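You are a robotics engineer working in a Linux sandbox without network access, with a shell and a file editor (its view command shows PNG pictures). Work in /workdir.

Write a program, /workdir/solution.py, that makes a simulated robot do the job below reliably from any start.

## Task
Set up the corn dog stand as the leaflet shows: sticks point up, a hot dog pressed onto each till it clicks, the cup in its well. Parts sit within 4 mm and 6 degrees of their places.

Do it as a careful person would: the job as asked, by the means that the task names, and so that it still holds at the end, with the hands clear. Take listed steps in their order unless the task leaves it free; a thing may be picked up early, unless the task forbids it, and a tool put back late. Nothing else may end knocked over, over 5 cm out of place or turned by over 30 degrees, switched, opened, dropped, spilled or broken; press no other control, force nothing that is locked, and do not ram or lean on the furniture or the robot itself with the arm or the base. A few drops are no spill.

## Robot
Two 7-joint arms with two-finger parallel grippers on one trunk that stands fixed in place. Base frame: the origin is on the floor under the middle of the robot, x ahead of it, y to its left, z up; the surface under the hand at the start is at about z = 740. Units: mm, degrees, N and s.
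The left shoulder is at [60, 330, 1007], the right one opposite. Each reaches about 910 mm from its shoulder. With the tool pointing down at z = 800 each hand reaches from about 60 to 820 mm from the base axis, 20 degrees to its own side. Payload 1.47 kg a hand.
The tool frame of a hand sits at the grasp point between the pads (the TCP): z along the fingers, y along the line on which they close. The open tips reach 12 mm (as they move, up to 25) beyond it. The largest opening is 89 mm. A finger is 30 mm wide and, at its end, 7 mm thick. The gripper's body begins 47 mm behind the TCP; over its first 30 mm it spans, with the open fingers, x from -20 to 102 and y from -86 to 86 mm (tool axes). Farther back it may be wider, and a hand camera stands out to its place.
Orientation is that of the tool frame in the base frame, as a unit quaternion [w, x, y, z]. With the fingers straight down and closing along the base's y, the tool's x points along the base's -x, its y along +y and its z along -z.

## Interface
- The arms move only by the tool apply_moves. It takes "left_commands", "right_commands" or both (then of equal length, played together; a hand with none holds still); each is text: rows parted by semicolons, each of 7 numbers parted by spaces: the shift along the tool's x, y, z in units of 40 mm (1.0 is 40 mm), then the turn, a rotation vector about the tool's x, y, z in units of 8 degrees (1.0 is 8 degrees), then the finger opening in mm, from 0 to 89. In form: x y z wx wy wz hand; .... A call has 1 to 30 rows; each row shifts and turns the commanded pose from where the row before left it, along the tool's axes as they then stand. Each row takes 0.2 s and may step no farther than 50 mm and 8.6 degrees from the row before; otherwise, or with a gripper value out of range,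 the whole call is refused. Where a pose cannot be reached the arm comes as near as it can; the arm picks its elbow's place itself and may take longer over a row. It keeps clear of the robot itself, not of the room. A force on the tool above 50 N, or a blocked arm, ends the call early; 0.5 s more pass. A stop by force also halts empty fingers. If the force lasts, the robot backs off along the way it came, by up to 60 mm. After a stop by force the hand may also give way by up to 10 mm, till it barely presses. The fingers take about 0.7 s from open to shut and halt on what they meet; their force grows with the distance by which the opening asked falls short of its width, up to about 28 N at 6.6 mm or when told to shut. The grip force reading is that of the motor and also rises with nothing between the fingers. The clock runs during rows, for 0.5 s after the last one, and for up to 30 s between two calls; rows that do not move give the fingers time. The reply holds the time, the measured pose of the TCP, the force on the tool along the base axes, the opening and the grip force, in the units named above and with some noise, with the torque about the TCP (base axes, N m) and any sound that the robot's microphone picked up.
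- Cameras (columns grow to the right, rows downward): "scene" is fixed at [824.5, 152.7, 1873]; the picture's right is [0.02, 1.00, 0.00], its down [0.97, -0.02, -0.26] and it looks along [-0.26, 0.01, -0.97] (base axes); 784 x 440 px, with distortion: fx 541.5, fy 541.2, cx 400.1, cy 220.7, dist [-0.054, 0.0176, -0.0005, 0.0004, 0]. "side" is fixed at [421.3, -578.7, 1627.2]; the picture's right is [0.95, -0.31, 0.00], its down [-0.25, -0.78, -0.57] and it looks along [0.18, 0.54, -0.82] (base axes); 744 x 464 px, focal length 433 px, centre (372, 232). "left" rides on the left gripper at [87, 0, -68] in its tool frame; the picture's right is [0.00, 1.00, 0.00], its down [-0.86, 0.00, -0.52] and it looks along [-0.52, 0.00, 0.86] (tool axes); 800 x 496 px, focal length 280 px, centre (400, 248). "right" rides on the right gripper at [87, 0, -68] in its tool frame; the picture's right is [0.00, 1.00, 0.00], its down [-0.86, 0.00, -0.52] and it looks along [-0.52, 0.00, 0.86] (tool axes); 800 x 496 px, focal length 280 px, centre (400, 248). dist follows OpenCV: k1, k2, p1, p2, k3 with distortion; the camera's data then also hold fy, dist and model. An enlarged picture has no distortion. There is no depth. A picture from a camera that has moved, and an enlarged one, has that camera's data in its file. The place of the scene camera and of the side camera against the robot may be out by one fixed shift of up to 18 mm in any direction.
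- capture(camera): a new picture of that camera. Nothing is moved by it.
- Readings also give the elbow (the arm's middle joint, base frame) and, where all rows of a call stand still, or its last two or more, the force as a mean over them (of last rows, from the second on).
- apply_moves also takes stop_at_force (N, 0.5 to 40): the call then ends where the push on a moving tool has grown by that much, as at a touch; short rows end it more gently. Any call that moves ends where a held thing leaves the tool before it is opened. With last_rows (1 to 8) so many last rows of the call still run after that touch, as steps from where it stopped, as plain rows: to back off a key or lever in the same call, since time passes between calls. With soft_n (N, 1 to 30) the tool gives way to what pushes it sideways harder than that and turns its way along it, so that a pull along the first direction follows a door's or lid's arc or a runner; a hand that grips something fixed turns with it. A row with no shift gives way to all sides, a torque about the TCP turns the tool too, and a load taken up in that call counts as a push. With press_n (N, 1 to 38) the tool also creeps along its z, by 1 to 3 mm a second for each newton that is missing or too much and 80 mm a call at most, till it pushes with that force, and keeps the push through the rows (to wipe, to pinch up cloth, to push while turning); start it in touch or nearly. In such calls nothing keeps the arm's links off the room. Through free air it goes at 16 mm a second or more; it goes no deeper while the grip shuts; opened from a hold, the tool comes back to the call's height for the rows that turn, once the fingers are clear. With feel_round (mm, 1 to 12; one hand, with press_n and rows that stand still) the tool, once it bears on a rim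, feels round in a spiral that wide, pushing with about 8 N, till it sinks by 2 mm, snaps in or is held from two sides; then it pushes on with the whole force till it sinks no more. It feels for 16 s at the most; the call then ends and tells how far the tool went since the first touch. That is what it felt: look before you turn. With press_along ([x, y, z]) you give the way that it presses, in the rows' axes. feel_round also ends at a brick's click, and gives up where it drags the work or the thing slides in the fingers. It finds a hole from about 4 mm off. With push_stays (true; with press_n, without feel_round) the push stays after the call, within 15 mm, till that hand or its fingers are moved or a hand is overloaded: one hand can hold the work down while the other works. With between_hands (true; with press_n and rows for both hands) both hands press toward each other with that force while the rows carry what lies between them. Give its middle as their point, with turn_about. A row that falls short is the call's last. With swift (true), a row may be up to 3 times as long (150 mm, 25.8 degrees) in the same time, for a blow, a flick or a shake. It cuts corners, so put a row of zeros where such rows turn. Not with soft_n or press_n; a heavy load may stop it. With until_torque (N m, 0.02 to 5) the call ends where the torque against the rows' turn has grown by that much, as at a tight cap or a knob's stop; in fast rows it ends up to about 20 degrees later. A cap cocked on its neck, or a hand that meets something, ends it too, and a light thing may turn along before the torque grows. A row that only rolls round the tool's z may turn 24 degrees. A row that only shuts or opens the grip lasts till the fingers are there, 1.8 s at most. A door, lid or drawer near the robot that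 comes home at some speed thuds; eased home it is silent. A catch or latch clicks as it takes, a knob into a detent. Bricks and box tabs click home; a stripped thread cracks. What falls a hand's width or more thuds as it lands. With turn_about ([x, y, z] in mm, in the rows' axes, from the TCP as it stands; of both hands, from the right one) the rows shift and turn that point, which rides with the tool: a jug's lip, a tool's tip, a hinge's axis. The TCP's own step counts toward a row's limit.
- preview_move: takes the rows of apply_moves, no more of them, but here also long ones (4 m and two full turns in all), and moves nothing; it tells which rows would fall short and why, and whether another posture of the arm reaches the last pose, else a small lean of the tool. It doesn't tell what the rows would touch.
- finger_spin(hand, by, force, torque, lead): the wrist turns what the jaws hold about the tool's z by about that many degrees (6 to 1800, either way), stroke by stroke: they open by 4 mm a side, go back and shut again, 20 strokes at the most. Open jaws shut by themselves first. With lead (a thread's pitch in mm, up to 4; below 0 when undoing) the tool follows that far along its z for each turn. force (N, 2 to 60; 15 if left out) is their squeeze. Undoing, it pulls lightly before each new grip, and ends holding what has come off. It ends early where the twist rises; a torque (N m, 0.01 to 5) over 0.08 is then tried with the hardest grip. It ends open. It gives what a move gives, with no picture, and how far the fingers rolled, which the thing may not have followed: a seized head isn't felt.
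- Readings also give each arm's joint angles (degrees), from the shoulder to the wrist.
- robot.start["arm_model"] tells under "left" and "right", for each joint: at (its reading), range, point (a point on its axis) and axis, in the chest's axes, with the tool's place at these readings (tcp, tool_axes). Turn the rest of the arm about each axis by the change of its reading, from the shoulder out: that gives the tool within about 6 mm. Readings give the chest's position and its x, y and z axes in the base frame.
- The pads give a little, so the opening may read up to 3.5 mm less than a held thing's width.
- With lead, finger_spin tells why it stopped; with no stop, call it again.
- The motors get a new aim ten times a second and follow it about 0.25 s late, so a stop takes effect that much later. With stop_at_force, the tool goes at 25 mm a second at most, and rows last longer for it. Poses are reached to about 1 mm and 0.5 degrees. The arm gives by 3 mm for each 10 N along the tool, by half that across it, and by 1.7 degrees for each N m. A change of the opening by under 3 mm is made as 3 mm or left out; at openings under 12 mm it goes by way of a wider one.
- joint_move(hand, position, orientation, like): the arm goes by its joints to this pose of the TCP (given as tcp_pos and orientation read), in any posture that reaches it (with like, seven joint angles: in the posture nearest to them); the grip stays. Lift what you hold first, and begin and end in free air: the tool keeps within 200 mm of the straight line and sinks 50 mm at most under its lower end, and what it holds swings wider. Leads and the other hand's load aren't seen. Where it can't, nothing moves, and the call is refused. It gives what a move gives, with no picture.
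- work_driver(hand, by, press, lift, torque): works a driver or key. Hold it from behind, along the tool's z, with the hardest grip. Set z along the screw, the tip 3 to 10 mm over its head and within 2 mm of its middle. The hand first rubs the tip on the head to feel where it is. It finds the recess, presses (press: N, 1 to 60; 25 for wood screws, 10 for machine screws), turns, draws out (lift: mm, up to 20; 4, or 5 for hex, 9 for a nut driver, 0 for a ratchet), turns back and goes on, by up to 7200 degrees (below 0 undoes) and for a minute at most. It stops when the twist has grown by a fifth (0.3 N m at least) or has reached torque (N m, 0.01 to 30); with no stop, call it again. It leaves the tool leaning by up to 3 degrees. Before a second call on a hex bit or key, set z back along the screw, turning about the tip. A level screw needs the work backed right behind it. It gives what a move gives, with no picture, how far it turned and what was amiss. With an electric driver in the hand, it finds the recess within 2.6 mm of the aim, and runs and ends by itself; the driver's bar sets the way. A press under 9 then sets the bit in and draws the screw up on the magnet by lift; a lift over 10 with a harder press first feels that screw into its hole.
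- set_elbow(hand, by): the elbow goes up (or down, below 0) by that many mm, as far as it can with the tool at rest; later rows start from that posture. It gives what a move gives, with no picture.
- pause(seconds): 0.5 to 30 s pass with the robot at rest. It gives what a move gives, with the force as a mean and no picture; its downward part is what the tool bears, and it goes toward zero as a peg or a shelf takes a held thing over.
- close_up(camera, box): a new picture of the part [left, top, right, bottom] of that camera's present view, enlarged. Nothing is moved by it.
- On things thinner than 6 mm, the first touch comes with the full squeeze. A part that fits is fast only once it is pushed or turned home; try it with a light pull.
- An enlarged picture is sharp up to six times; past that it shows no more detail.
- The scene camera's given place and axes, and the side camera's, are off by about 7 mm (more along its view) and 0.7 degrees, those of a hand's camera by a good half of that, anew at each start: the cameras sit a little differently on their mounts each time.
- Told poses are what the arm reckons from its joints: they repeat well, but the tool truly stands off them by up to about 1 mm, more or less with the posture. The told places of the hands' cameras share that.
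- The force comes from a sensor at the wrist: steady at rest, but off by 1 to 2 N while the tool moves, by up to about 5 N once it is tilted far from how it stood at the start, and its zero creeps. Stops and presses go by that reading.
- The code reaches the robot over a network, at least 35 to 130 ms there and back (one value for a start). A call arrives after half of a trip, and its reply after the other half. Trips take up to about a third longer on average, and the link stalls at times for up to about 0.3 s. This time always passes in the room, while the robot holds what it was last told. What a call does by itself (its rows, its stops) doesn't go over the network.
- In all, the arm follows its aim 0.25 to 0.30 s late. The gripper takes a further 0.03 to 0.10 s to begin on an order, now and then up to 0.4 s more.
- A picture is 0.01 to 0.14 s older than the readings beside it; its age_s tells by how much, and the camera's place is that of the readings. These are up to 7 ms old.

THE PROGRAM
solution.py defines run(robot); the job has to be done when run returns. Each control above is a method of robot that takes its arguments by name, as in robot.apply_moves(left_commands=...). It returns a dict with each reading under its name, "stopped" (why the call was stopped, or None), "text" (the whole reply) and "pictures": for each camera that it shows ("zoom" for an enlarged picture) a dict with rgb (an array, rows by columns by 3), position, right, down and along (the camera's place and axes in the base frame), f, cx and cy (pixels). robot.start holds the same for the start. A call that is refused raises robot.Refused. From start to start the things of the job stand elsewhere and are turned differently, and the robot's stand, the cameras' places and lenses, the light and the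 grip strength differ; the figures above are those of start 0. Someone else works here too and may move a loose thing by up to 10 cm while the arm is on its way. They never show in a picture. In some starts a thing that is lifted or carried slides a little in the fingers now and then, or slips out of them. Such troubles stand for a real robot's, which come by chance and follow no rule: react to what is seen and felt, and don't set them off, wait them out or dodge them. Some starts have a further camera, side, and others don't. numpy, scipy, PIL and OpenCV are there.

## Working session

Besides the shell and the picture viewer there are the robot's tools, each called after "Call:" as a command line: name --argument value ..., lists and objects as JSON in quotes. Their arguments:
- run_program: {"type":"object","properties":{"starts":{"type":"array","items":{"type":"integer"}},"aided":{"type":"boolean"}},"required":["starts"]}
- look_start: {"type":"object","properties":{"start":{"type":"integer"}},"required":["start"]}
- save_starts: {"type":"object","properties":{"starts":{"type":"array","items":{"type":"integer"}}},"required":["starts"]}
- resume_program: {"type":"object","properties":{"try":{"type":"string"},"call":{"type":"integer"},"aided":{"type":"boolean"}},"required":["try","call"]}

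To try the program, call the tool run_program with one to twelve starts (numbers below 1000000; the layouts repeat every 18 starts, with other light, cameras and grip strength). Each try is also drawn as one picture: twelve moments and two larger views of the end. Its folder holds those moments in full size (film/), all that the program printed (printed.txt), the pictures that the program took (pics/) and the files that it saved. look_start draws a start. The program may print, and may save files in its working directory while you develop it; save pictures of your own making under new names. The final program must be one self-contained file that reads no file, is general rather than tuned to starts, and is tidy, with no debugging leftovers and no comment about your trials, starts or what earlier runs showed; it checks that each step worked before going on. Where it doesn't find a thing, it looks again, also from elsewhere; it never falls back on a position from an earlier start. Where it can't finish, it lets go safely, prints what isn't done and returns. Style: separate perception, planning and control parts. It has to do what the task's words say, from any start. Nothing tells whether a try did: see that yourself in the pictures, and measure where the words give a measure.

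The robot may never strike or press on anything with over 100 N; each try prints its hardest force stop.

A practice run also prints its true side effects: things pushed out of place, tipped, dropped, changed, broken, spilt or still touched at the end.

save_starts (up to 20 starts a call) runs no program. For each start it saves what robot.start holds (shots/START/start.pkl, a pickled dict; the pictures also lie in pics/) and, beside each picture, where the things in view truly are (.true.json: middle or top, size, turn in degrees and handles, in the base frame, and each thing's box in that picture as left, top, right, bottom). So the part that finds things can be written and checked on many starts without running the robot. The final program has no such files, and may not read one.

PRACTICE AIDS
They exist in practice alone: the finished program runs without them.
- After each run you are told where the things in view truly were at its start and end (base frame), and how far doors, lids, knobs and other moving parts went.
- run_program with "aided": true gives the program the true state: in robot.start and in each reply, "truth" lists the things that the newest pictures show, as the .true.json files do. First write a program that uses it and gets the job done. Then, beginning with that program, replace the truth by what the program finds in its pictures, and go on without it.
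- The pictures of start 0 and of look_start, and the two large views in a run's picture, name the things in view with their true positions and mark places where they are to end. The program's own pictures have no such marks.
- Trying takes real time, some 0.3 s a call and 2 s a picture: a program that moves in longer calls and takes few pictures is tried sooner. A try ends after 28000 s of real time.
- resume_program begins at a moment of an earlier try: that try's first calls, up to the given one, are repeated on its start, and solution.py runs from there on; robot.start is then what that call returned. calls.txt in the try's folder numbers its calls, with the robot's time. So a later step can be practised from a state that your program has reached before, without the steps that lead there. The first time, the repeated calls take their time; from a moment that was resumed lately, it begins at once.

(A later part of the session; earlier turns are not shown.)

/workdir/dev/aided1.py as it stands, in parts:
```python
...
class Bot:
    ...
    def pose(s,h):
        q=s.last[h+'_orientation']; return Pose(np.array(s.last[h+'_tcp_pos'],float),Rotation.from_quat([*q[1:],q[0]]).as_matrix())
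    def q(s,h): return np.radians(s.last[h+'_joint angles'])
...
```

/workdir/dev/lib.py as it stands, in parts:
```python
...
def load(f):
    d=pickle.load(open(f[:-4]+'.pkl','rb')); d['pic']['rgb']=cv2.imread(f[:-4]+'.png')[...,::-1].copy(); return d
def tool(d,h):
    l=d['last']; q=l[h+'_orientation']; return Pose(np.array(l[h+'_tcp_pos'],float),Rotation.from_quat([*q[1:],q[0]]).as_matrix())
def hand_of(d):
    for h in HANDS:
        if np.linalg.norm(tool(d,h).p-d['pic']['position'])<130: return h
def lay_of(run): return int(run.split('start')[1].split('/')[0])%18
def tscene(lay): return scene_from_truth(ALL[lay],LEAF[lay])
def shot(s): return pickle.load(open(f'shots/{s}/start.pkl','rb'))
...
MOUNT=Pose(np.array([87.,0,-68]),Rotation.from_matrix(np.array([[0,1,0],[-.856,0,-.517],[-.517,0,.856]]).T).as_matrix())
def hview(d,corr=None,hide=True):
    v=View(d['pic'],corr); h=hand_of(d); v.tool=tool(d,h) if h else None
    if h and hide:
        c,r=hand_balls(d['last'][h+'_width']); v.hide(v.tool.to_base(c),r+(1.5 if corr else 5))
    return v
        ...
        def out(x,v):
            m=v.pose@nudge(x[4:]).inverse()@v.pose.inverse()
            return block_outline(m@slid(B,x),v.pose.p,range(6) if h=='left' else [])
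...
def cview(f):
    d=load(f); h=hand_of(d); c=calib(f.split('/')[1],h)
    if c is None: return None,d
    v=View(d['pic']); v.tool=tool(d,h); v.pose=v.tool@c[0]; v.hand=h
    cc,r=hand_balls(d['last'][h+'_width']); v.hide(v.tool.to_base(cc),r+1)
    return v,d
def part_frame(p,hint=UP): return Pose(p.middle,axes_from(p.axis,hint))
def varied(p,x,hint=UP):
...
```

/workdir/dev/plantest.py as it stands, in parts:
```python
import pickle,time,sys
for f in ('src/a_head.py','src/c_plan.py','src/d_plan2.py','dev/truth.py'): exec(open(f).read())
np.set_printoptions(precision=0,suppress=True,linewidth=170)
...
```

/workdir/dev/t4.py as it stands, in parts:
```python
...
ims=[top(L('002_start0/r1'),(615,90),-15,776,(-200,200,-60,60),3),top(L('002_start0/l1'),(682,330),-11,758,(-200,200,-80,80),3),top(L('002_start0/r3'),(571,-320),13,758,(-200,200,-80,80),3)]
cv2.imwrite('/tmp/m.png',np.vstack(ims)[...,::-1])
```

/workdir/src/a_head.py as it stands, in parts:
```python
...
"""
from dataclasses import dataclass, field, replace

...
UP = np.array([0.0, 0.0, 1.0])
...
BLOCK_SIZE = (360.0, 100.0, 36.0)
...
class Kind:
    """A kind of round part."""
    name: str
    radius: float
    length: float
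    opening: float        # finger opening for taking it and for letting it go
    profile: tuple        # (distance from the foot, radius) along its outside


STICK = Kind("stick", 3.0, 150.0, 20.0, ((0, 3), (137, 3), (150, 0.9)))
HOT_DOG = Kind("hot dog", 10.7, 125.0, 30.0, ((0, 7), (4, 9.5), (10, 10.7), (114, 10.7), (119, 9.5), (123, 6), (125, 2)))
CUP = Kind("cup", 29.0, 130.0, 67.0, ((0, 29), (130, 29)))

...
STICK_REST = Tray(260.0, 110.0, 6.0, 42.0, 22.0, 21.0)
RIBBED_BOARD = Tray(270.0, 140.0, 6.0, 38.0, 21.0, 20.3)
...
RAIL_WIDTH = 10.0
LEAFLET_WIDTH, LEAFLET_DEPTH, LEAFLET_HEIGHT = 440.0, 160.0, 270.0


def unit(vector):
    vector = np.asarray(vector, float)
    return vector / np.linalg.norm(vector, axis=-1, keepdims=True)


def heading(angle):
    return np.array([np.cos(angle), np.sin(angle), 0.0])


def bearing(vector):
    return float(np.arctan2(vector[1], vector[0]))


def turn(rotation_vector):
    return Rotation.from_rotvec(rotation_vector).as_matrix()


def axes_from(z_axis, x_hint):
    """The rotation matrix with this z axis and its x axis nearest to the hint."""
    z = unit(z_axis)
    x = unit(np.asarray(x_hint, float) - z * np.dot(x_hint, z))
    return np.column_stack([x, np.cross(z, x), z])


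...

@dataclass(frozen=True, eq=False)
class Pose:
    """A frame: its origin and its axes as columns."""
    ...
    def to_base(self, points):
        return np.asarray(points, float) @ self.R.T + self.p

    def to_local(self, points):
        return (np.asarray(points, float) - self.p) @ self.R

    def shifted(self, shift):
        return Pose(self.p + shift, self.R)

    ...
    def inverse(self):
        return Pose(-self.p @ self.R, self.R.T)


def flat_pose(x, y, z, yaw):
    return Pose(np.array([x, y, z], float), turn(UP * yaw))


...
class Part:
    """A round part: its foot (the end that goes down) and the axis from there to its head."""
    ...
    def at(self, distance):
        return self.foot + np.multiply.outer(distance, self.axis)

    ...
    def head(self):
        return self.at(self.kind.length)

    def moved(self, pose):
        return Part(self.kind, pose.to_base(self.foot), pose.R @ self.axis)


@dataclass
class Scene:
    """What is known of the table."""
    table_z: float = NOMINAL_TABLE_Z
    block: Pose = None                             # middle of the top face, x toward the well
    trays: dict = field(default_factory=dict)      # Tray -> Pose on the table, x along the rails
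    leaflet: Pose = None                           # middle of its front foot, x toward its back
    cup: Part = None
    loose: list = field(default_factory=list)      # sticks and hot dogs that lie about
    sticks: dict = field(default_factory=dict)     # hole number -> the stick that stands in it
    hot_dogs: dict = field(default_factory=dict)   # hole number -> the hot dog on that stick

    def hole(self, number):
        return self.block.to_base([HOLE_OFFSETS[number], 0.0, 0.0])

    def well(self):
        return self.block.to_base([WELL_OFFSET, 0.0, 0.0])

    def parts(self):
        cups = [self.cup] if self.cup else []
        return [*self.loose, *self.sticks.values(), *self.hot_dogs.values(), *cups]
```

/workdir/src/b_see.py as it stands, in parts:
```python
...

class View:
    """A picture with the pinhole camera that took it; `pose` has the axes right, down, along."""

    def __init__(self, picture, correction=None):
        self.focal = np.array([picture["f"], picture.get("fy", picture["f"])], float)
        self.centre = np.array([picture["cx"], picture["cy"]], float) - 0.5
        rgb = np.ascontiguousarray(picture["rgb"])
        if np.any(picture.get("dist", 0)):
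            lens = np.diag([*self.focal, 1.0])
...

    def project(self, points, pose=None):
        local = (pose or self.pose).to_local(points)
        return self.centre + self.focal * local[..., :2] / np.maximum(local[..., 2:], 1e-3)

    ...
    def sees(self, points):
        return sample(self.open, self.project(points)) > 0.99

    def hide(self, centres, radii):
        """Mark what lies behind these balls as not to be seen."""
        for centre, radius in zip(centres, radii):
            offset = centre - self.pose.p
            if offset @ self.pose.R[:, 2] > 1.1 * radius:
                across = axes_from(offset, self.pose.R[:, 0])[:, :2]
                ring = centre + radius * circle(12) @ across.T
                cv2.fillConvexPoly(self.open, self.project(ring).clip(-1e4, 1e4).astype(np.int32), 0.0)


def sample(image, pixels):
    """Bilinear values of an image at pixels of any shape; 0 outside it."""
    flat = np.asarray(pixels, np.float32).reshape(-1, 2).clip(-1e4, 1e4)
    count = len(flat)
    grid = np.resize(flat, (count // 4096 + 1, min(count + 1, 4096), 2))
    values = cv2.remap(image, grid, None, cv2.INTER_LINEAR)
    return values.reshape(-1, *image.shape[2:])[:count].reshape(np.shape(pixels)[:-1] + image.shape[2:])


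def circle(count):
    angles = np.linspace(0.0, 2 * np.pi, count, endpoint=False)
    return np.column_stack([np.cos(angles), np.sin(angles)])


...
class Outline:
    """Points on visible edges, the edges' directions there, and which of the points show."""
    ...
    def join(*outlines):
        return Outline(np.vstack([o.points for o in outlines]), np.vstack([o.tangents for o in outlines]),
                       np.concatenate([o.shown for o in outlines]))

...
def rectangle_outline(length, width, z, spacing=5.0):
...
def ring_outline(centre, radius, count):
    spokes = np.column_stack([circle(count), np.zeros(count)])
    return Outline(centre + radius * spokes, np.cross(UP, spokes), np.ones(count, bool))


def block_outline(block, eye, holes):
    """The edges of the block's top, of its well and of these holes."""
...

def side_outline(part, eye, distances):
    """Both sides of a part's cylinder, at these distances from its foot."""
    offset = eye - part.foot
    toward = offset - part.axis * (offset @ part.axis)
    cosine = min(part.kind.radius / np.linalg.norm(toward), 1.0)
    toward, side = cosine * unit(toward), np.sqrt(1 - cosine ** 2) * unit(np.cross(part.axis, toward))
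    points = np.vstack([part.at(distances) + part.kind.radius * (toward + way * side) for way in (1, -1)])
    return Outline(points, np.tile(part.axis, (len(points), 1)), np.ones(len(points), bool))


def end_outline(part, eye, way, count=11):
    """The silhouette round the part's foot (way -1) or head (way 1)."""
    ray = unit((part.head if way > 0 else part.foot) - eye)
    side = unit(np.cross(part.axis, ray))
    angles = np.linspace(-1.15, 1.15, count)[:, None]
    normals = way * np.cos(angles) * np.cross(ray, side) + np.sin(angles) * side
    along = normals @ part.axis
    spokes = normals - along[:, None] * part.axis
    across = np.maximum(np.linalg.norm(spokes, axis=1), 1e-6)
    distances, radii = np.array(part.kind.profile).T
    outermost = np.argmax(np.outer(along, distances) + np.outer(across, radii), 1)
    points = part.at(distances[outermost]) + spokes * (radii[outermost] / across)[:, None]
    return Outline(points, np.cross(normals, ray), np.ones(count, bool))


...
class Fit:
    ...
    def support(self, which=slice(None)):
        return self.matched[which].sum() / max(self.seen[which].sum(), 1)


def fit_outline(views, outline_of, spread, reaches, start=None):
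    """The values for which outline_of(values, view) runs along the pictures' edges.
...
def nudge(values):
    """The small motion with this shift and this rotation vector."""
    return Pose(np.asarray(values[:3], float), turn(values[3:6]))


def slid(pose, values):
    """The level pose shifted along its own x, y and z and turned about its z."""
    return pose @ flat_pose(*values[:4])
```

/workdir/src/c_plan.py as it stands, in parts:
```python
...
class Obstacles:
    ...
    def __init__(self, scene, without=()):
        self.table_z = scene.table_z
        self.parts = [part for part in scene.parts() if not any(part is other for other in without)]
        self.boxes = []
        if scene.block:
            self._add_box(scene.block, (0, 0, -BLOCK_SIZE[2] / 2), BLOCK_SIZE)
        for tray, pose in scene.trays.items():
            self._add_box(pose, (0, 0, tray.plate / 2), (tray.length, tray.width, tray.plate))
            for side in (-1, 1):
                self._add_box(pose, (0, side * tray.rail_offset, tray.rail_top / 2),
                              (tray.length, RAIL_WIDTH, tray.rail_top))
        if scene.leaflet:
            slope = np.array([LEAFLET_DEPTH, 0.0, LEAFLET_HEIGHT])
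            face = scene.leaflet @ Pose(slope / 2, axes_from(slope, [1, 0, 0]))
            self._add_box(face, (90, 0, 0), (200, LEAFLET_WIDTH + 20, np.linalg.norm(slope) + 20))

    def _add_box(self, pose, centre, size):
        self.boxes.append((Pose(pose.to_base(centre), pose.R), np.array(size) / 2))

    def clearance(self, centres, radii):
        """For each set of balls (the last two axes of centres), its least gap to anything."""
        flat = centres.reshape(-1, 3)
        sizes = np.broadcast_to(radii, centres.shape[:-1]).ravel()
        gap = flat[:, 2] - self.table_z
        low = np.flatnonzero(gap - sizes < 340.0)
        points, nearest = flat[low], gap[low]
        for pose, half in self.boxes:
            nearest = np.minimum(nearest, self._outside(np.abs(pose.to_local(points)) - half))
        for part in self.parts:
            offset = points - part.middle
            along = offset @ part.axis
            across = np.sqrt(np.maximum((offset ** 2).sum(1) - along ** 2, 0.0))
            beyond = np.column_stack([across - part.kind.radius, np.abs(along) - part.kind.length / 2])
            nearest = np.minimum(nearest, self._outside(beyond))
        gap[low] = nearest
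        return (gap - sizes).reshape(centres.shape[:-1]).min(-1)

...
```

```bash
cd /workdir && python - <<'E'
import re
a=open('src/a_head.py').read()
old=a[a.index('STICK = Kind('):a.index('CUP = Kind(')]
new='''STICK = Kind("stick", 2.85, 150.0, 20.0, ((0, 2.5), (0.6, 2.85), (137, 2.85), (150, 0.77)))
HOT_DOG = Kind("hot dog", 10.83, 125.0, 30.0,
               ((0, 5.5), (0.4, 6.9), (1.6, 8.2), (3.5, 9.3), (5.9, 10.1), (8.7, 10.65), (11.8, 10.83),
                (114, 10.83), (116.8, 10.5), (119.5, 9.4), (121.8, 7.7), (123.5, 5.4), (124.6, 2.8), (125, 0)))
'''
a=a.replace(old,new)
a=a.replace('''    profile: tuple        # (distance from the foot, radius) along its outside
''','''    profile: tuple        # (distance from the foot, radius) along its outside

    def radius_at(self, distances):
        return np.interp(distances, *np.array(self.profile).T)
''')
a=a.replace('''    def moved(self, pose):
        return Part(self.kind, pose.to_base(self.foot), pose.R @ self.axis)
''','''    def moved(self, pose):
        return Part(self.kind, pose.to_base(self.foot), pose.R @ self.axis)

    def reversed(self):
        return Part(self.kind, self.head, -self.axis)
''')
open('src/a_head.py','w').write(a)
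b=open('src/b_see.py').read()
old=b[b.index('class View:'):b.index('    def project(')]
new='''def told_pose(picture):
    """Where the camera is said to be: axes right, down, along."""
    axes = np.column_stack([picture["right"], picture["down"], picture["along"]])
    return Pose(np.array(picture["position"], float), Rotation.from_matrix(axes).as_matrix())


class View:
    """A picture with the pinhole camera that took it."""

    def __init__(self, picture, pose):
        self.pose = pose
        self.focal = np.array([picture["f"], picture.get("fy", picture["f"])], float)
        self.centre = np.array([picture["cx"], picture["cy"]], float) - 0.5
        rgb = np.ascontiguousarray(picture["rgb"])
        if np.any(picture.get("dist", 0)):
            lens = np.diag([*self.focal, 1.0])
            lens[:2, 2] = self.centre
            rgb = cv2.undistort(rgb, lens, np.array(picture["dist"], float))
        self.rgb = rgb.astype(np.float32)
        self.open = np.zeros(rgb.shape[:2], np.float32)     # 1 where nothing of the robot is in the way
        self.open[3:-3, 3:-3] = 1.0

'''
b=b.replace(old,new)
b=b.replace('''    def project(self, points, pose=None):
        local = (pose or self.pose).to_local(points)''','''    def project(self, points):
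        local = self.pose.to_local(points)''')
old=b[b.index('def side_outline'):b.index('def end_outline')]
new='''def side_outline(part, eye, distances):
    """Both sides of a part, at these distances from its foot."""
    offset = eye - part.foot
    toward = offset - part.axis * (offset @ part.axis)
    cosine = min(part.kind.radius / np.linalg.norm(toward), 1.0)
    toward, side = cosine * unit(toward), np.sqrt(1 - cosine ** 2) * unit(np.cross(part.axis, toward))
    radii = part.kind.radius_at(distances)[:, None]
    points = np.vstack([part.at(distances) + radii * (toward + way * side) for way in (1, -1)])
    return Outline(points, np.tile(part.axis, (len(points), 1)), np.ones(len(points), bool))


'''
b=b.replace(old,new)
open('src/b_see.py','w').write(b)
l=open('dev/lib.py').read()
l=l.replace("v=View(d['pic'],corr); h=hand_of(d); v.tool=tool(d,h) if h else None","h=hand_of(d); v=View(d['pic'],tool(d,h)@MOUNT if h else told_pose(d['pic'])); v.tool=tool(d,h) if h else None")
l=l.replace("v=View(d['pic']); v.tool=tool(d,h); v.pose=v.tool@c[0]","v=View(d['pic'],tool(d,h)@c[0]); v.tool=tool(d,h)")
open('dev/lib.py','w').write(l)
E
cat > src/b_see2.py <<'E'


# ---- finding things anywhere on the table, by their colours and shapes ----------------

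# Middle and half range of brightness, red against green, and blue against both, all as
# logarithms and taken against the table's own.
WOOD = ((0.60, -0.08, -0.07), (0.42, 0.19, 0.19))
PALE_WOOD = ((0.70, -0.14, 0.02), (0.50, 0.19, 0.25))
BLUE = ((0.10, -0.60, 0.85), (0.70, 0.38, 0.45))
WHITE = ((0.70, -0.19, 0.25), (0.58, 0.16, 0.17))
RED = ((-0.15, 0.48, -0.45), (0.70, 0.28, 0.40))
GREY = ((0.00, -0.22, 0.30), (1.40, 0.15, 0.20))
COLOUR_OF = {STICK: PALE_WOOD, HOT_DOG: RED}

CELL = 2.0
TABLE_GRID = np.stack(np.meshgrid(np.arange(260.0, 1060.0, CELL), np.arange(-660.0, 660.0, CELL),
                                  indexing="ij"), -1)


def at_height(places, z):
    return np.concatenate([places, np.full_like(places[..., :1], z)], -1)


def likeness(view, colour, table_z):
    """For each pixel, how well it has this colour: 0 to 1."""
    red, green, blue = cv2.split(np.log(cv2.GaussianBlur(view.rgb, (0, 0), 0.6) + 8.0))
    tints = cv2.merge([(red + green + blue) / 3, red - green, blue - (red + green) / 2])
    table = at_height(TABLE_GRID[70:280:4, 100:-100:4].reshape(-1, 2), table_z)
    table_tint = np.median(sample(tints, view.project(table[view.sees(table)])), 0)
    off = ((tints - table_tint - np.float32(colour[0])) / np.float32(colour[1])) ** 2
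    return np.exp(-(off * off).sum(2))


class TopView:
    """A picture of one value per pixel, laid onto a level plane over the table."""

    BORDER = 150        # cells; templates reach no farther

    def __init__(self, view, image, z):
        laid = sample(image * view.open, view.project(at_height(TABLE_GRID, z)))
        self.cells = np.pad(laid, self.BORDER)

    def mean(self, template, yaw=0.0):
        """For each place, the mean value at the template's points, with it laid there at this yaw."""
        rows, columns = TABLE_GRID.shape[:2]
        offsets = np.rint(template @ turn(UP * yaw)[:2, :2].T / CELL).astype(int) + self.BORDER
        total = np.zeros((rows, columns), np.float32)
        for i, j in offsets:
            total += self.cells[i:i + rows, j:j + columns]
        return total / len(offsets)


def lattice(xs, ys):
    return np.array([(x, y) for x in xs for y in ys], float)


def frame_points(length, width, along=8, across=3):
    """Points round a rectangle."""
    x, y = length / 2, width / 2
    return np.vstack([lattice(np.linspace(-x, x, along), (-y, y)),
                      lattice((-x, x), np.linspace(-y, y, across + 2)[1:-1])])


def best_places(score_at, yaws, count=1, footprint=(60.0, 60.0)):
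    """The highest peaks of score_at(yaw) over places and yaws, as (score, x, y, yaw), best first."""
    best = np.full(TABLE_GRID.shape[:2], -np.inf, np.float32)
    best_yaw = np.zeros_like(best)
    for yaw in yaws:
        score = score_at(yaw)
        best_yaw[score > best] = yaw
        best = np.maximum(best, score)
    peaks = []
    for _ in range(count):
        cell = np.unravel_index(best.argmax(), best.shape)
        peaks.append((float(best[cell]), *TABLE_GRID[cell], float(best_yaw[cell])))
        offsets = (TABLE_GRID - TABLE_GRID[cell]) @ turn(UP * best_yaw[cell])[:2, :2]
        best[(np.abs(offsets) < footprint).all(2)] = -np.inf
    return peaks


def find_block(view, table_z):
    """The block's pose, or None."""
    length, width, height = BLOCK_SIZE
    z = table_z + height
    wood = TopView(view, likeness(view, WOOD, table_z), z)
    inside, outside = frame_points(length - 14, width - 14), frame_points(length + 50, width + 50)
    (score, x, y, yaw), = best_places(lambda yaw: wood.mean(inside, yaw) - wood.mean(outside, yaw),
                                      np.radians(np.arange(0, 180, 3)))
    if score < 0.5:
        return None
    fits = []
    for guess in (flat_pose(x, y, z, yaw), flat_pose(x, y, z, yaw + np.pi)):
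        fit = fit_outline([view], lambda values, _: block_outline(slid(guess, values), view.pose.p, []),
                          [8, 8, 12, 0.05], (6, 3, 2))
        fits.append((fit.matched.sum(), slid(guess, fit.values * [1, 1, 0, 1])))
    return max(fits, key=lambda fit: fit[0])[1]


def find_tray(view, tray, table_z):
    """The tray's pose, or None."""
    colours = {STICK_REST: (BLUE,), RIBBED_BOARD: (WHITE, RED)}[tray]
    own = TopView(view, sum(likeness(view, colour, table_z) for colour in colours).clip(0, 1),
                  table_z + tray.plate)
    inside = frame_points(tray.length - 12, tray.width - 12, 12, 4)
    outside = frame_points(tray.length + 36, tray.width + 36, 12, 4)
    (score, x, y, yaw), = best_places(lambda yaw: own.mean(inside, yaw) - own.mean(outside, yaw),
                                      np.radians(np.arange(0, 180, 3)))
    return flat_pose(x, y, table_z, yaw) if score > 0.5 else None


def find_leaflet(view, table_z):
    """The leaflet's pose, or None. It faces the robot and leans away from it."""
    white = likeness(view, WHITE, table_z)
    strips = []
    for share, sign in ((-0.07, -1), (0.06, 1), (0.5, 1), (0.94, 1), (1.07, -1)):
        x, y = share * LEAFLET_DEPTH, LEAFLET_WIDTH / 2
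        layer = TopView(view, white, table_z + share * LEAFLET_HEIGHT)
        strips.append((layer, lattice([x], np.linspace(12 - y, y - 12, 8)), sign / (2.5 + sign / 2)))
        if sign > 0:
            strips += [(layer, lattice([x], (12 - y, y - 12)), 0.2), (layer, lattice([x], (-y - 14, y + 14)), -0.2)]
    (score, x, y, yaw), = best_places(
        lambda yaw: sum(weight * layer.mean(points, yaw) for layer, points, weight in strips),
        np.radians(np.arange(-45, 46, 3)))
    return flat_pose(x, y, table_z, yaw) if score > 0.6 else None


def find_rods(view, kind, table_z, z, count=9):
    """Sticks or hot dogs that lie at about this height, as (score, part); either end may be the foot."""
    top = TopView(view, likeness(view, COLOUR_OF[kind], table_z), z)
    half, flank = kind.length / 2, kind.radius + 5.0
    stretches = [np.linspace(6 - half, -4, 7), np.linspace(4, half - 6, 7)]
    beyond = np.array([-14.0, -7.0, 7.0, 14.0]) + [-half, -half, half, half]
    core = (-0.6 * kind.radius, 0.6 * kind.radius) if kind is HOT_DOG else (0.0,)

    def ridge(xs, yaw):
        flanks = [top.mean(lattice(xs, [y]), yaw) for y in (-flank, flank)]
        return top.mean(lattice(xs, core), yaw) - np.maximum(*flanks)

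    def score_at(yaw):
        return np.minimum(*(ridge(xs, yaw) for xs in stretches)) - 0.6 * ridge(beyond, yaw).clip(0)

    peaks = best_places(score_at, np.radians(np.arange(0, 180, 2)), count, (half, kind.radius + 7.0))
    return [(score, Part(kind, np.array([x, y, z]) - half * heading(yaw), heading(yaw)))
            for score, x, y, yaw in peaks if score > 0.15]
E
cat > /tmp/a.py <<'E'
exec(open('/workdir/dev/lib.py').read())
def err(a,b,sym=np.pi):
    if a is None: return 'NONE'
    return '%4.0f %4.0f %4.0f'%(*(a.p-b.p)[:2],np.degrees((bearing(a.R[:,0])-bearing(b.R[:,0])+sym/2)%sym-sym/2))
for f in sorted(glob.glob('runs/008*/00[12]_s*.png')):
    d=load(f); v=hview(d); T=tscene(lay_of(f)); t0=time.time()
    o=[err(find_block(v,740),T.block,2*np.pi)]+[err(find_tray(v,t,740),T.trays[t]) for t in T.trays]+[err(find_leaflet(v,740),T.leaflet)]
    print(f,' | '.join(o),'%.1f'%(time.time()-t0))
    for k in (STICK,HOT_DOG):
        R=find_rods(v,k,740,761); print('    ',' '.join('%.2f(%.0f)'%(s,min(np.linalg.norm(p.middle-q.middle) for q in T.loose if q.kind is k)) for s,p in R),'%.1f'%(time.time()-t0))
E
OMP_NUM_THREADS=1 python /tmp/a.py
```

```text
runs/008_start1/001_scene.png   -6   -1   -1 |   10   -2   -1 |   -8   -8   -1 |  -13    8   -0 1.1
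     0.88(7) 0.88(7) 0.87(5) 0.85(5) 0.83(6) 0.79(8) 0.49(576) 0.26(384) 0.26(384) 1.5
     0.99(9) 0.98(10) 0.98(13) 0.98(11) 0.98(10) 0.98(12) 2.1
runs/008_start1/002_side.png   -6  -12    0 |   -2  -12   -1 |   -0  -10    2 |  -19    6   -0 1.0
     0.84(10) 0.82(13) 0.81(12) 0.79(12) 0.79(16) 0.71(13) 0.32(590) 0.31(607) 0.29(497) 1.5
     0.97(10) 0.97(9) 0.97(10) 0.97(9) 0.96(8) 0.95(9) 2.0
runs/008_start2/001_scene.png    1   -8    0 |   -2  -11    0 |    0   -8    1 |    0   -2    1 1.0
     0.94(7) 0.92(5) 0.92(12) 0.92(7) 0.85(13) 0.82(11) 0.69(606) 0.48(671) 0.45(541) 1.5
     0.99(10) 0.98(8) 0.98(10) 0.98(8) 0.98(9) 0.98(8) 0.22(409) 0.19(443) 2.0
runs/008_start2/002_side.png NONE |   28   17    0 |  242   16  -50 |   12   14    1 1.0
     0.67(28) 0.66(28) 0.64(26) 0.64(31) 0.62(27) 0.58(25) 0.37(356) 0.37(406) 0.28(593) 1.5
     0.97(21) 0.71(19) 0.21(12) 0.20(495) 0.20(564) 0.16(528) 2.0
runs/008_start3/001_scene.png    0  -11   -1 |    9  -12   -2 |    6  -12   -1 |   -9    0   -0 1.0
     0.87(10) 0.83(12) 0.82(13) 0.81(11) 0.81(11) 0.79(11) 0.36(575) 0.26(403) 0.25(373) 1.5
     0.92(16) 0.92(14) 0.91(14) 0.90(15) 0.90(13) 0.89(17) 2.0
runs/008_start3/002_side.png   -7   -8   -0 |  -11  -10    1 |   -6  -16   -1 |  -21  -14    3 1.0
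     0.99(14) 0.98(17) 0.98(15) 0.98(19) 0.98(15) 0.97(18) 0.56(675) 0.37(453) 0.33(614) 1.5
     0.94(25) 0.93(25) 0.93(24) 0.91(27) 0.91(25) 0.90(27) 2.0
runs/008_start4/001_scene.png   -4   -4    0 |   -0   -4   -1 |   -4   -2    1 |   -2   -6    3 1.0
     0.91(3) 0.90(4) 0.89(4) 0.88(3) 0.88(4) 0.88(5) 0.35(565) 0.28(336) 0.28(437) 1.5
     0.93(6) 0.91(6) 0.91(5) 0.90(4) 0.88(6) 0.86(5) 2.0
runs/008_start4/002_side.png    3  -17   -0 |   12  -10   -1 |   -2  -14    1 |    6  -10    0 1.0
     0.87(10) 0.83(9) 0.83(10) 0.82(8) 0.79(10) 0.78(11) 0.48(571) 0.43(328) 0.31(387) 1.5
     0.99(10) 0.99(10) 0.99(12) 0.99(13) 0.98(11) 0.97(14) 2.0
runs/008_start5/001_scene.png    1   -9    0 |    4   -7   -0 |   -2   -6   -1 |   -0    7   -2 1.0
     0.90(9) 0.89(5) 0.88(7) 0.87(12) 0.86(6) 0.83(6) 0.76(672) 0.35(570) 0.35(524) 1.5
     0.95(12) 0.94(10) 0.94(10) 0.94(11) 0.94(11) 0.93(11) 2.0
runs/008_start5/002_side.png    5  -10    0 |    2  -11   -0 |    4   -8    2 |   -2    7   -5 1.0
     0.93(7) 0.91(8) 0.88(7) 0.86(11) 0.85(11) 0.83(6) 0.63(554) 0.53(529) 0.44(574) 1.4
     0.96(10) 0.96(11) 0.94(10) 0.94(11) 0.94(11) 0.93(12) 2.0
runs/008_start6/001_scene.png    3    4    0 |    0    3    0 |   10    8    1 |   -4    2   -2 1.0
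     0.50(6) 0.49(707) 0.48(5) 0.48(3) 0.47(2) 0.47(724) 0.46(10) 0.44(9) 0.44(626) 1.4
     0.89(7) 0.89(7) 0.88(9) 0.87(8) 0.87(9) 0.87(8) 2.0
runs/008_start6/002_side.png   11   -2   -0 |    6    3    0 |   14   -0    1 |   -4   -8   -2 1.0
     0.98(11) 0.95(12) 0.94(11) 0.93(11) 0.93(9) 0.88(13) 0.57(678) 0.37(375) 0.33(418) 1.5
     0.99(9) 0.99(9) 0.98(10) 0.98(9) 0.97(8) 0.97(8) 2.0
```

```bash
cd /workdir && cat > /tmp/a.py <<'E'
exec(open('/workdir/dev/lib.py').read())
ims=[]
for f in ['runs/008_start2/001_scene.png','runs/008_start5/001_scene.png','runs/008_start6/001_scene.png','runs/008_start2/002_side.png']:
    d=load(f); v=hview(d)
    px=v.project(at_height(TABLE_GRID,761)); im=sample(v.rgb,px).astype(np.uint8).copy()
    for s,p in find_rods(v,STICK,740,761):
        a,b=[tuple(int(x) for x in ((e[:2]-TABLE_GRID[0,0])/CELL)[::-1]) for e in (p.foot,p.head)]; cv2.circle(im,a,3,(0,255,0)); cv2.circle(im,b,3,(0,255,0)); cv2.putText(im,'%.2f'%s,a,0,.35,(0,255,255))
    px2=v.project(at_height(TABLE_GRID,870))
    l=np.dstack([sample(likeness(v,PALE_WOOD,740),px),sample(likeness(v,GREY,740),px),sample(likeness(v,WHITE,740),px)])*255
    ims.append(np.hstack([im,l.astype(np.uint8)]))
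cv2.imwrite('/tmp/m.png',np.vstack(ims)[...,::-1])
E
OMP_NUM_THREADS=1 python /tmp/a.py
```

```text
(no output)
```

View /tmp/m.png

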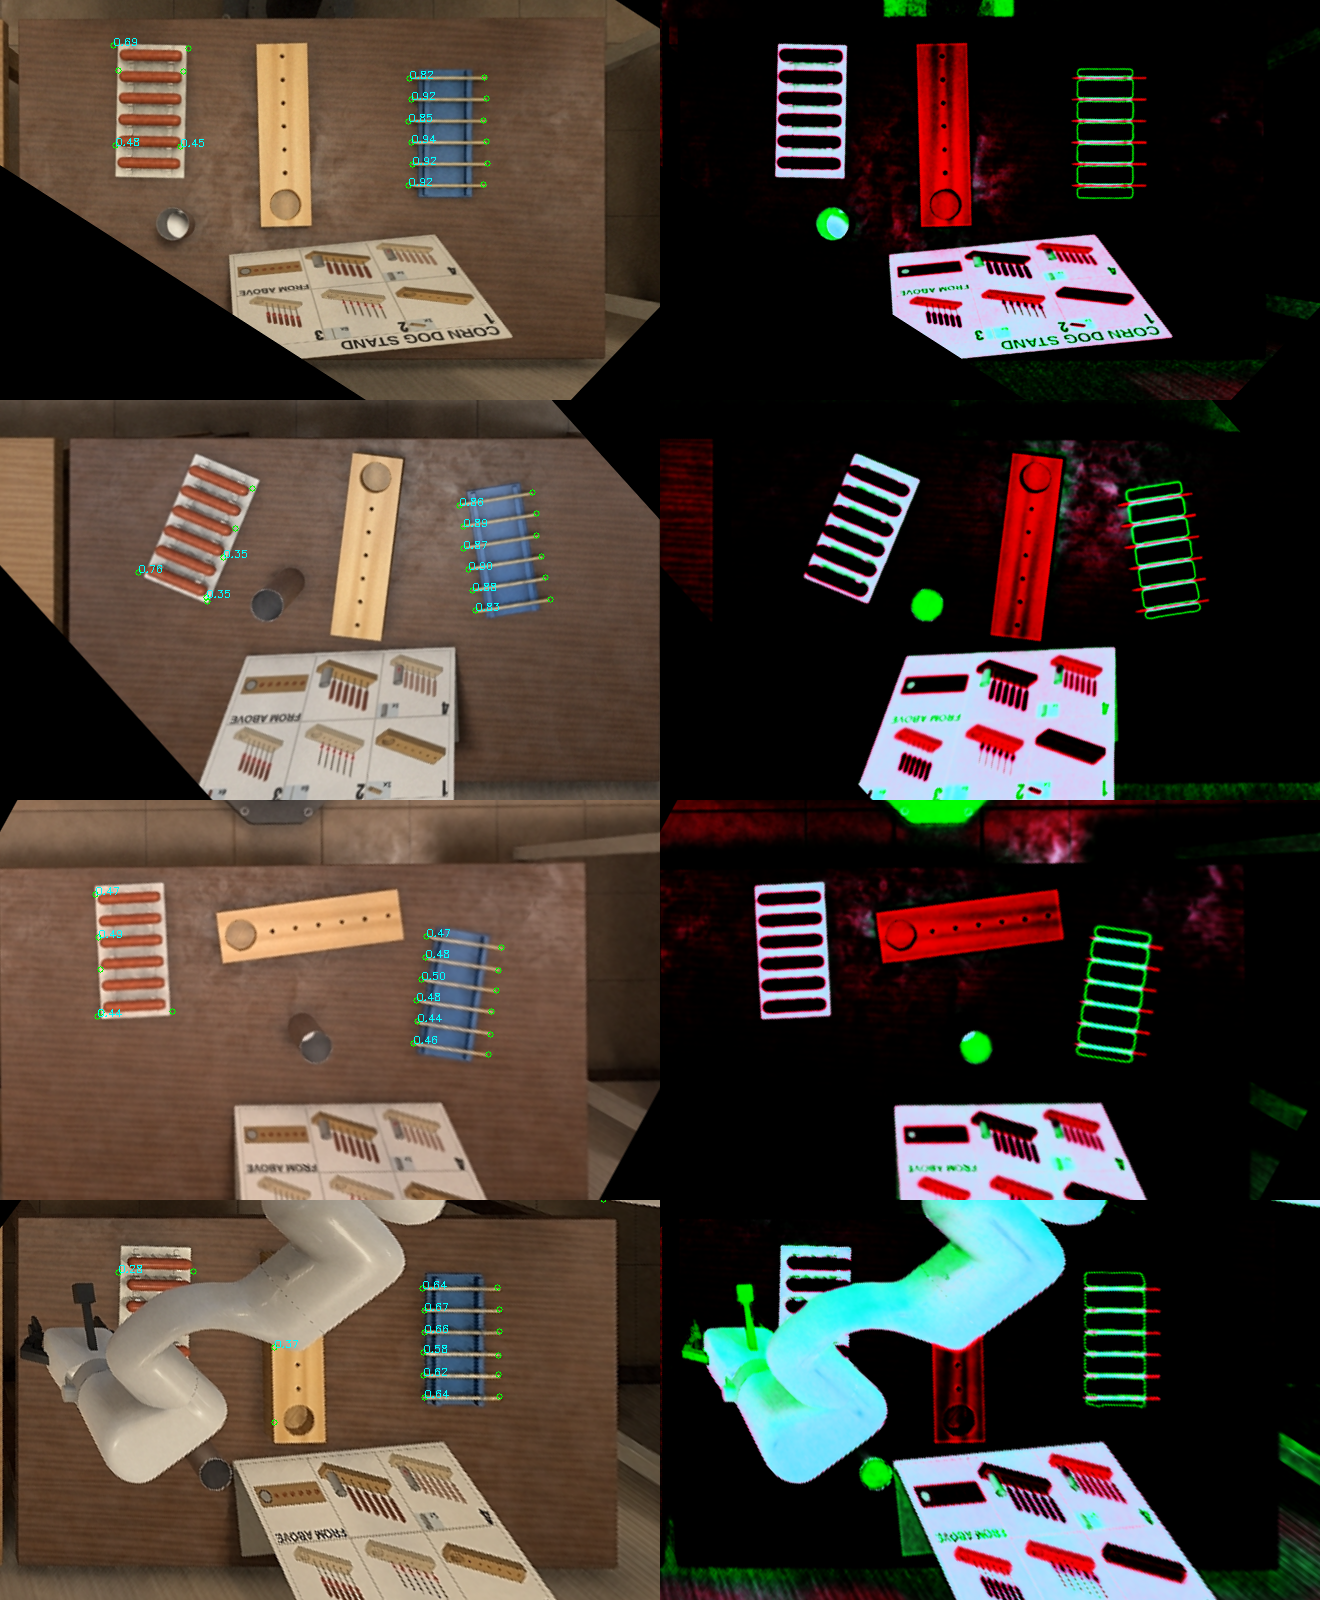

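```bash
cd /workdir && python - <<'E'
b=open('src/b_see.py').read()
old=b[b.index('    def hide(self'):b.index('def sample(')]
new='''    def without(self, *solids):
        """This view with what lies behind these solids, each given by points round it, left out."""
        view = copy.copy(self)
        view.open = self.open.copy()
        for points in solids:
            points = points[self.pose.to_local(points)[:, 2] > 5.0]
            if len(points) > 2:
                hull = cv2.convexHull(np.rint(self.project(points).clip(-1e4, 1e4)).astype(np.int32))
                cv2.fillConvexPoly(view.open, hull, 0.0)
        return view


def ball_solids(centres, radii):
    directions = unit([d for d in itertools.product((-1, 0, 1), repeat=3) if any(d)])
    return centres[:, None] + 1.04 * radii[:, None, None] * directions


def part_solid(part, margin):
    ring = (part.kind.radius + margin) * circle(12) @ axes_from(part.axis, [0.6, 0.8, 0.1])[:, :2].T
    return np.vstack([part.at(-margin) + ring, part.at(part.kind.length + margin) + ring])


def box_solid(pose, size):
    return pose.to_base(np.array(list(itertools.product((-0.5, 0.5), repeat=3))) * size)


def leaflet_solid(leaflet, margin):
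    return box_solid(leaflet_face(leaflet), [1.0, LEAFLET_WIDTH + 2 * margin, LEAFLET_SLANT + 2 * margin])


'''
b=b.replace(old,new)
open('src/b_see.py','w').write(b)
a=open('src/a_head.py').read()
a=a.replace('from dataclasses import dataclass, field, replace','import copy\nimport itertools\nfrom dataclasses import dataclass, field')
a=a.replace('''LEAFLET_WIDTH, LEAFLET_DEPTH, LEAFLET_HEIGHT = 440.0, 160.0, 270.0
''','''LEAFLET_WIDTH, LEAFLET_DEPTH, LEAFLET_HEIGHT = 430.0, 160.0, 267.0
LEAFLET_SLANT = np.hypot(LEAFLET_DEPTH, LEAFLET_HEIGHT)
''')
a=a.replace('''@dataclass(frozen=True, eq=False)
class Part:''','''def leaflet_face(leaflet):
    """The middle of the leaflet's face: z up its slope, x toward its back."""
    slope = np.array([LEAFLET_DEPTH, 0.0, LEAFLET_HEIGHT])
    return leaflet @ Pose(slope / 2, axes_from(slope, [1, 0, 0]))


@dataclass(frozen=True, eq=False)
class Part:''')
a=a.replace('''    hot_dogs: dict = field(default_factory=dict)   # hole number -> the hot dog on that stick
''','''    hot_dogs: dict = field(default_factory=dict)   # hole number -> the hot dog on that stick
    doubt: float = 0.0                             # how far off all of these places may be
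''')
open('src/a_head.py','w').write(a)
c=open('src/c_plan.py').read()
old=c[c.index('            slope = np.array([LEAFLET_DEPTH'):c.index('    def _add_box')]
c=c.replace(old,'''            self._add_box(leaflet_face(scene.leaflet), (85, 0, 0), (200, LEAFLET_WIDTH + 30, LEAFLET_SLANT + 30))

''')
c=c.replace("self.table_z = scene.table_z\n","self.table_z, self.doubt = scene.table_z, scene.doubt\n")
c=c.replace("gap[low] = nearest\n","gap[low] = nearest - self.doubt\n")
open('src/c_plan.py','w').write(c)
l=open('dev/lib.py').read()
l=l.replace("v.hide(v.tool.to_base(c),r+(1.5 if corr else 5))","v=v.without(*ball_solids(v.tool.to_base(c),r+(1.5 if corr else 5)))")
l=l.replace("v.hide(v.tool.to_base(cc),r+1)","v=v.without(*ball_solids(v.tool.to_base(cc),r+0.5))")
l=l[:l.index('def part_frame')]
open('dev/lib.py','w').write(l)
E
cat >> src/b_see2.py <<'E'


def find_cups(view, table_z, count=3):
    """Where the standing cup may be, as (score, part): its mouth is a disc of plain grey."""
    grey = likeness(view, GREY, table_z)
    dark_grey = grey * (1 - likeness(view, WHITE, table_z))
    plain, dark = (TopView(view, image, table_z + CUP.length) for image in (grey, dark_grey))
    disc = np.vstack([radius * circle(count) for radius, count in ((8, 4), (17, 10), (25, 16))])
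    score = (0.5 * plain.mean(disc) + 0.5 * dark.mean(25 * circle(24))
             - 0.7 * dark.mean(37 * circle(24)) - 0.3 * plain.mean(37 * circle(24)))
    return [(score, Part(CUP, np.array([x, y, table_z]), UP))
            for score, x, y, _ in best_places(lambda _: score, [0.0], count, (40.0, 40.0)) if score > 0.25]
E
cat > src/b_see3.py <<'E'


# ---- measuring things whose place is roughly known ------------------------------------

def seen_through(view, correction):
    """How things seem moved in this view if its camera truly stands off by this correction."""
    return view.pose @ correction.inverse() @ view.pose.inverse()


def calibrate_mount(views, block, holes, height_spread):
    """From views of the block out of different postures: the mount's correction, the block, the support."""
    def outline_of(values, view):
        return block_outline(seen_through(view, nudge(values[4:])) @ slid(block, values), view.pose.p, holes)

    fit = fit_outline(views, outline_of, [10, 10, height_spread, 0.05, 4, 4, 4, 0.01, 0.01, 0.01],
                      (14, 8, 4, 2, 2))
    return nudge(fit.values[4:]), slid(block, fit.values), fit.support()


def tray_outline(tray, pose):
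    return rectangle_outline(tray.length, tray.width, tray.plate).moved(pose)


def calibrate_fixed_camera(view, seen_block, scene):
    """The true pose of a fixed camera, to which the block, now measured, seemed to be at seen_block."""
    view = copy.copy(view)
    view.pose = view.pose.shifted(scene.block.p - seen_block.p)
    outline = Outline.join(block_outline(scene.block, view.pose.p, []),
                           *(tray_outline(tray, pose) for tray, pose in scene.trays.items()))
    fit = fit_outline([view], lambda values, _: outline.moved(seen_through(view, nudge(values))),
                      [15, 15, 15, 0.012, 0.012, 0.012], (5, 3, 2, 2))
    return view.pose @ nudge(fit.values)


def measure_block(views, block, holes, spread, reaches):
    """The block's pose, and the share of its edges that are seen there."""
    fit = fit_outline(views, lambda values, view: block_outline(slid(block, values), view.pose.p, holes),
                      spread, reaches)
    return slid(block, fit.values), fit.support()


def measure_tray(views, tray, pose):
    fit = fit_outline(views, lambda values, _: tray_outline(tray, slid(pose, values)),
                      [8, 8, 0.1, 0.05], (10, 6, 3, 2))
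    return slid(pose, fit.values), fit.support()


def rod_outline(part, eye):
    """Both sides of a stick or hot dog, then its foot, then its head."""
    distances = np.linspace(3.0, part.kind.length - 3.0, 37)
    return Outline.join(side_outline(part, eye, distances), end_outline(part, eye, -1), end_outline(part, eye, 1))


def varied(part, values, pivot, across):
    """The part shifted (across, sideways, along itself) and turned about the first two ways at the pivot."""
    frame = Pose(part.at(pivot), axes_from(part.axis, across))
    return part.moved(frame @ nudge([*values, 0.0]) @ frame.inverse())


def measure_rod(views, part, spread, reaches, pivot=None, across=UP, start=None):
    """The rod fitted to the views, and the fit; spread is as the values of varied."""
    pivot = part.kind.length / 2 if pivot is None else pivot
    fit = fit_outline(views, lambda values, view: rod_outline(varied(part, values, pivot, across), view.pose.p),
                      spread, reaches, start)
    return varied(part, fit.values, pivot, across), fit


def cup_outline(cup, eye):
    frame = Pose(cup.head, axes_from(cup.axis, [1, 0, 0]))
    rim = ring_outline(np.zeros(3), CUP.radius, 48).moved(frame)
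    return Outline.join(rim, side_outline(cup, eye, np.linspace(6.0, CUP.length - 6.0, 20)),
                        end_outline(cup, eye, -1))
E
cat > /tmp/a.py <<'E'
exec(open('/workdir/dev/lib.py').read())
for f in sorted(glob.glob('runs/008*/00[12]_s*.png')):
    d=load(f); v=hview(d); T=tscene(lay_of(f)); t0=time.time()
    print(f,' '.join('%.2f(%.0f)'%(s,np.linalg.norm(p.foot-T.cup.foot)) for s,p in find_cups(v,740)),'%.1f'%(time.time()-t0))
for s in range(18):
    st=shot(s); T=tscene(s); o=[]
    for c,p in st['pictures'].items():
        v=View(p,told_pose(p))
        try: o.append(c+' '+' '.join('%.2f(%.0f)'%(s,np.linalg.norm(p.foot-T.cup.foot)) for s,p in find_cups(v,740)))
        except Exception as e: o.append(c+' err')
    print(s,' | '.join(o))
E
OMP_NUM_THREADS=1 python /tmp/a.py 2>&1 | grep -v Warn
```

```text
runs/008_start1/001_scene.png 0.88(9) 0.35(535) 0.35(546) 0.1
runs/008_start1/002_side.png 0.83(11) 0.35(520) 0.34(850) 0.1
runs/008_start2/001_scene.png 0.78(9) 0.64(489) 0.45(414) 0.1
runs/008_start2/002_side.png 0.73(23) 0.40(380) 0.36(313) 0.1
runs/008_start3/001_scene.png 0.88(14) 0.37(245) 0.32(209) 0.1
runs/008_start3/002_side.png 0.80(17) 0.50(589) 0.37(249) 0.1
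runs/008_start4/001_scene.png 0.86(5) 0.44(538) 0.43(562) 0.1
runs/008_start4/002_side.png 0.78(16) 0.44(764) 0.41(527) 0.1
runs/008_start5/001_scene.png 0.93(11) 0.31(463) 0.31(199) 0.1
runs/008_start5/002_side.png 0.79(11) 0.36(282) 0.34(489) 0.1
runs/008_start6/001_scene.png 0.79(5) 0.54(432) 0.49(446) 0.1
runs/008_start6/002_side.png 0.86(10) 0.47(516) 0.46(404) 0.1
0 scene 0.94(2) 0.52(318) 0.46(139) | right 0.92(4) 0.42(684) 0.35(543) | left 0.42(458) 0.33(870) 0.30(483) | side 0.80(12) 0.51(222) 0.47(310)
1 scene 0.87(9) 0.45(319) 0.41(218) | right 0.90(6) 0.43(189) 0.42(237) | left 0.44(889) 0.34(536) 0.33(272) | side 0.36(520) 0.33(74) 0.33(583)
2 scene 0.78(7) 0.63(489) 0.44(378) | right 0.82(5) 0.37(441) 0.36(137) | left 0.83(14) 0.40(351) 0.38(377) | side 0.80(23) 0.46(795) 0.35(687)
3 scene 0.84(14) 0.51(245) 0.38(245) | right 0.77(6) 0.35(679) 0.34(462) | left 0.39(627) 0.38(789) 0.36(353) | side 0.80(17) 0.51(586) 0.45(445)
4 scene 0.85(4) 0.45(408) 0.43(538) | right 0.70(5) 0.44(633) 0.36(110) | left 0.55(706) 0.42(26) 0.36(204) | side 0.79(16) 0.55(520) 0.43(767)
5 scene 0.89(11) 0.49(205) 0.41(263) | right 0.77(15) 0.36(669) 0.34(587) | left 0.34(734) 0.32(818) 0.32(154) | side 0.78(11) 0.43(367) 0.38(280)
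6 scene 0.78(5) 0.54(433) 0.50(436) | right 0.67(13) 0.48(659) 0.44(422) | left 0.37(231) 0.36(427) 0.36(629) | side 0.87(10) 0.47(404) 0.46(516)
7 scene 0.81(5) 0.40(441) 0.40(583) | right 0.84(1) 0.44(404) 0.43(448) | left 0.81(8) 0.41(425) 0.39(738) | side 0.73(9) 0.59(515) 0.51(571)
8 scene 0.53(7) 0.43(459) 0.40(429) | right 0.52(12) 0.47(858) 0.38(299) | left 0.33(462) 0.33(954) 0.32(767) | side 0.88(3) 0.56(292) 0.52(348)
9 scene 0.82(6) 0.46(601) 0.45(574) | right 0.69(3) 0.48(551) 0.43(270) | left 0.41(623) 0.41(629) 0.40(879) | side 0.77(26) 0.45(491) 0.41(482)
10 scene 0.82(17) 0.49(533) 0.44(266) | right 0.39(566) 0.36(209) 0.35(255) | left 0.42(965) 0.39(96) 0.38(452) | side 0.53(26) 0.44(958) 0.37(94)
11 scene 0.88(10) 0.46(435) 0.40(336) | right 0.62(15) 0.36(399) 0.35(382) | left 0.43(429) 0.43(402) 0.41(481) | side 0.75(13) 0.45(555) 0.39(559)
12 scene 0.62(19) 0.54(394) 0.45(488) | right 0.37(12) 0.36(787) 0.35(226) | left 0.43(641) 0.40(163) 0.39(397) | side 0.77(17) 0.48(340) 0.43(576)
13 scene 0.67(21) 0.50(520) 0.39(659) | right 0.68(11) 0.43(465) 0.42(211) | left 0.59(6) 0.37(396) 0.36(799) | side 0.54(566) 0.47(13) 0.46(330)
14 scene 0.82(29) 0.47(391) 0.46(425) | right 0.45(410) 0.36(203) 0.35(131) | left 0.44(870) 0.37(272) 0.33(241) | side 0.79(24) 0.34(65) 0.34(401)
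15 scene 0.75(9) 0.50(522) 0.49(547) | right 0.40(377) 0.40(26) 0.38(450) | left 0.65(6) 0.52(606) 0.45(584) | side 0.67(12) 0.43(735) 0.43(587)
16 scene 0.76(8) 0.60(413) 0.48(383) | right 0.40(795) 0.37(197) 0.35(152) | left 0.57(5) 0.47(438) 0.37(221) | side 0.85(4) 0.45(444) 0.44(379)
17 scene 0.72(11) 0.55(430) 0.50(320) | right 0.95(5) 0.39(598) 0.39(311) | left 0.94(19) 0.46(791) 0.42(465) | side 0.49(15) 0.44(854) 0.41(599)
```

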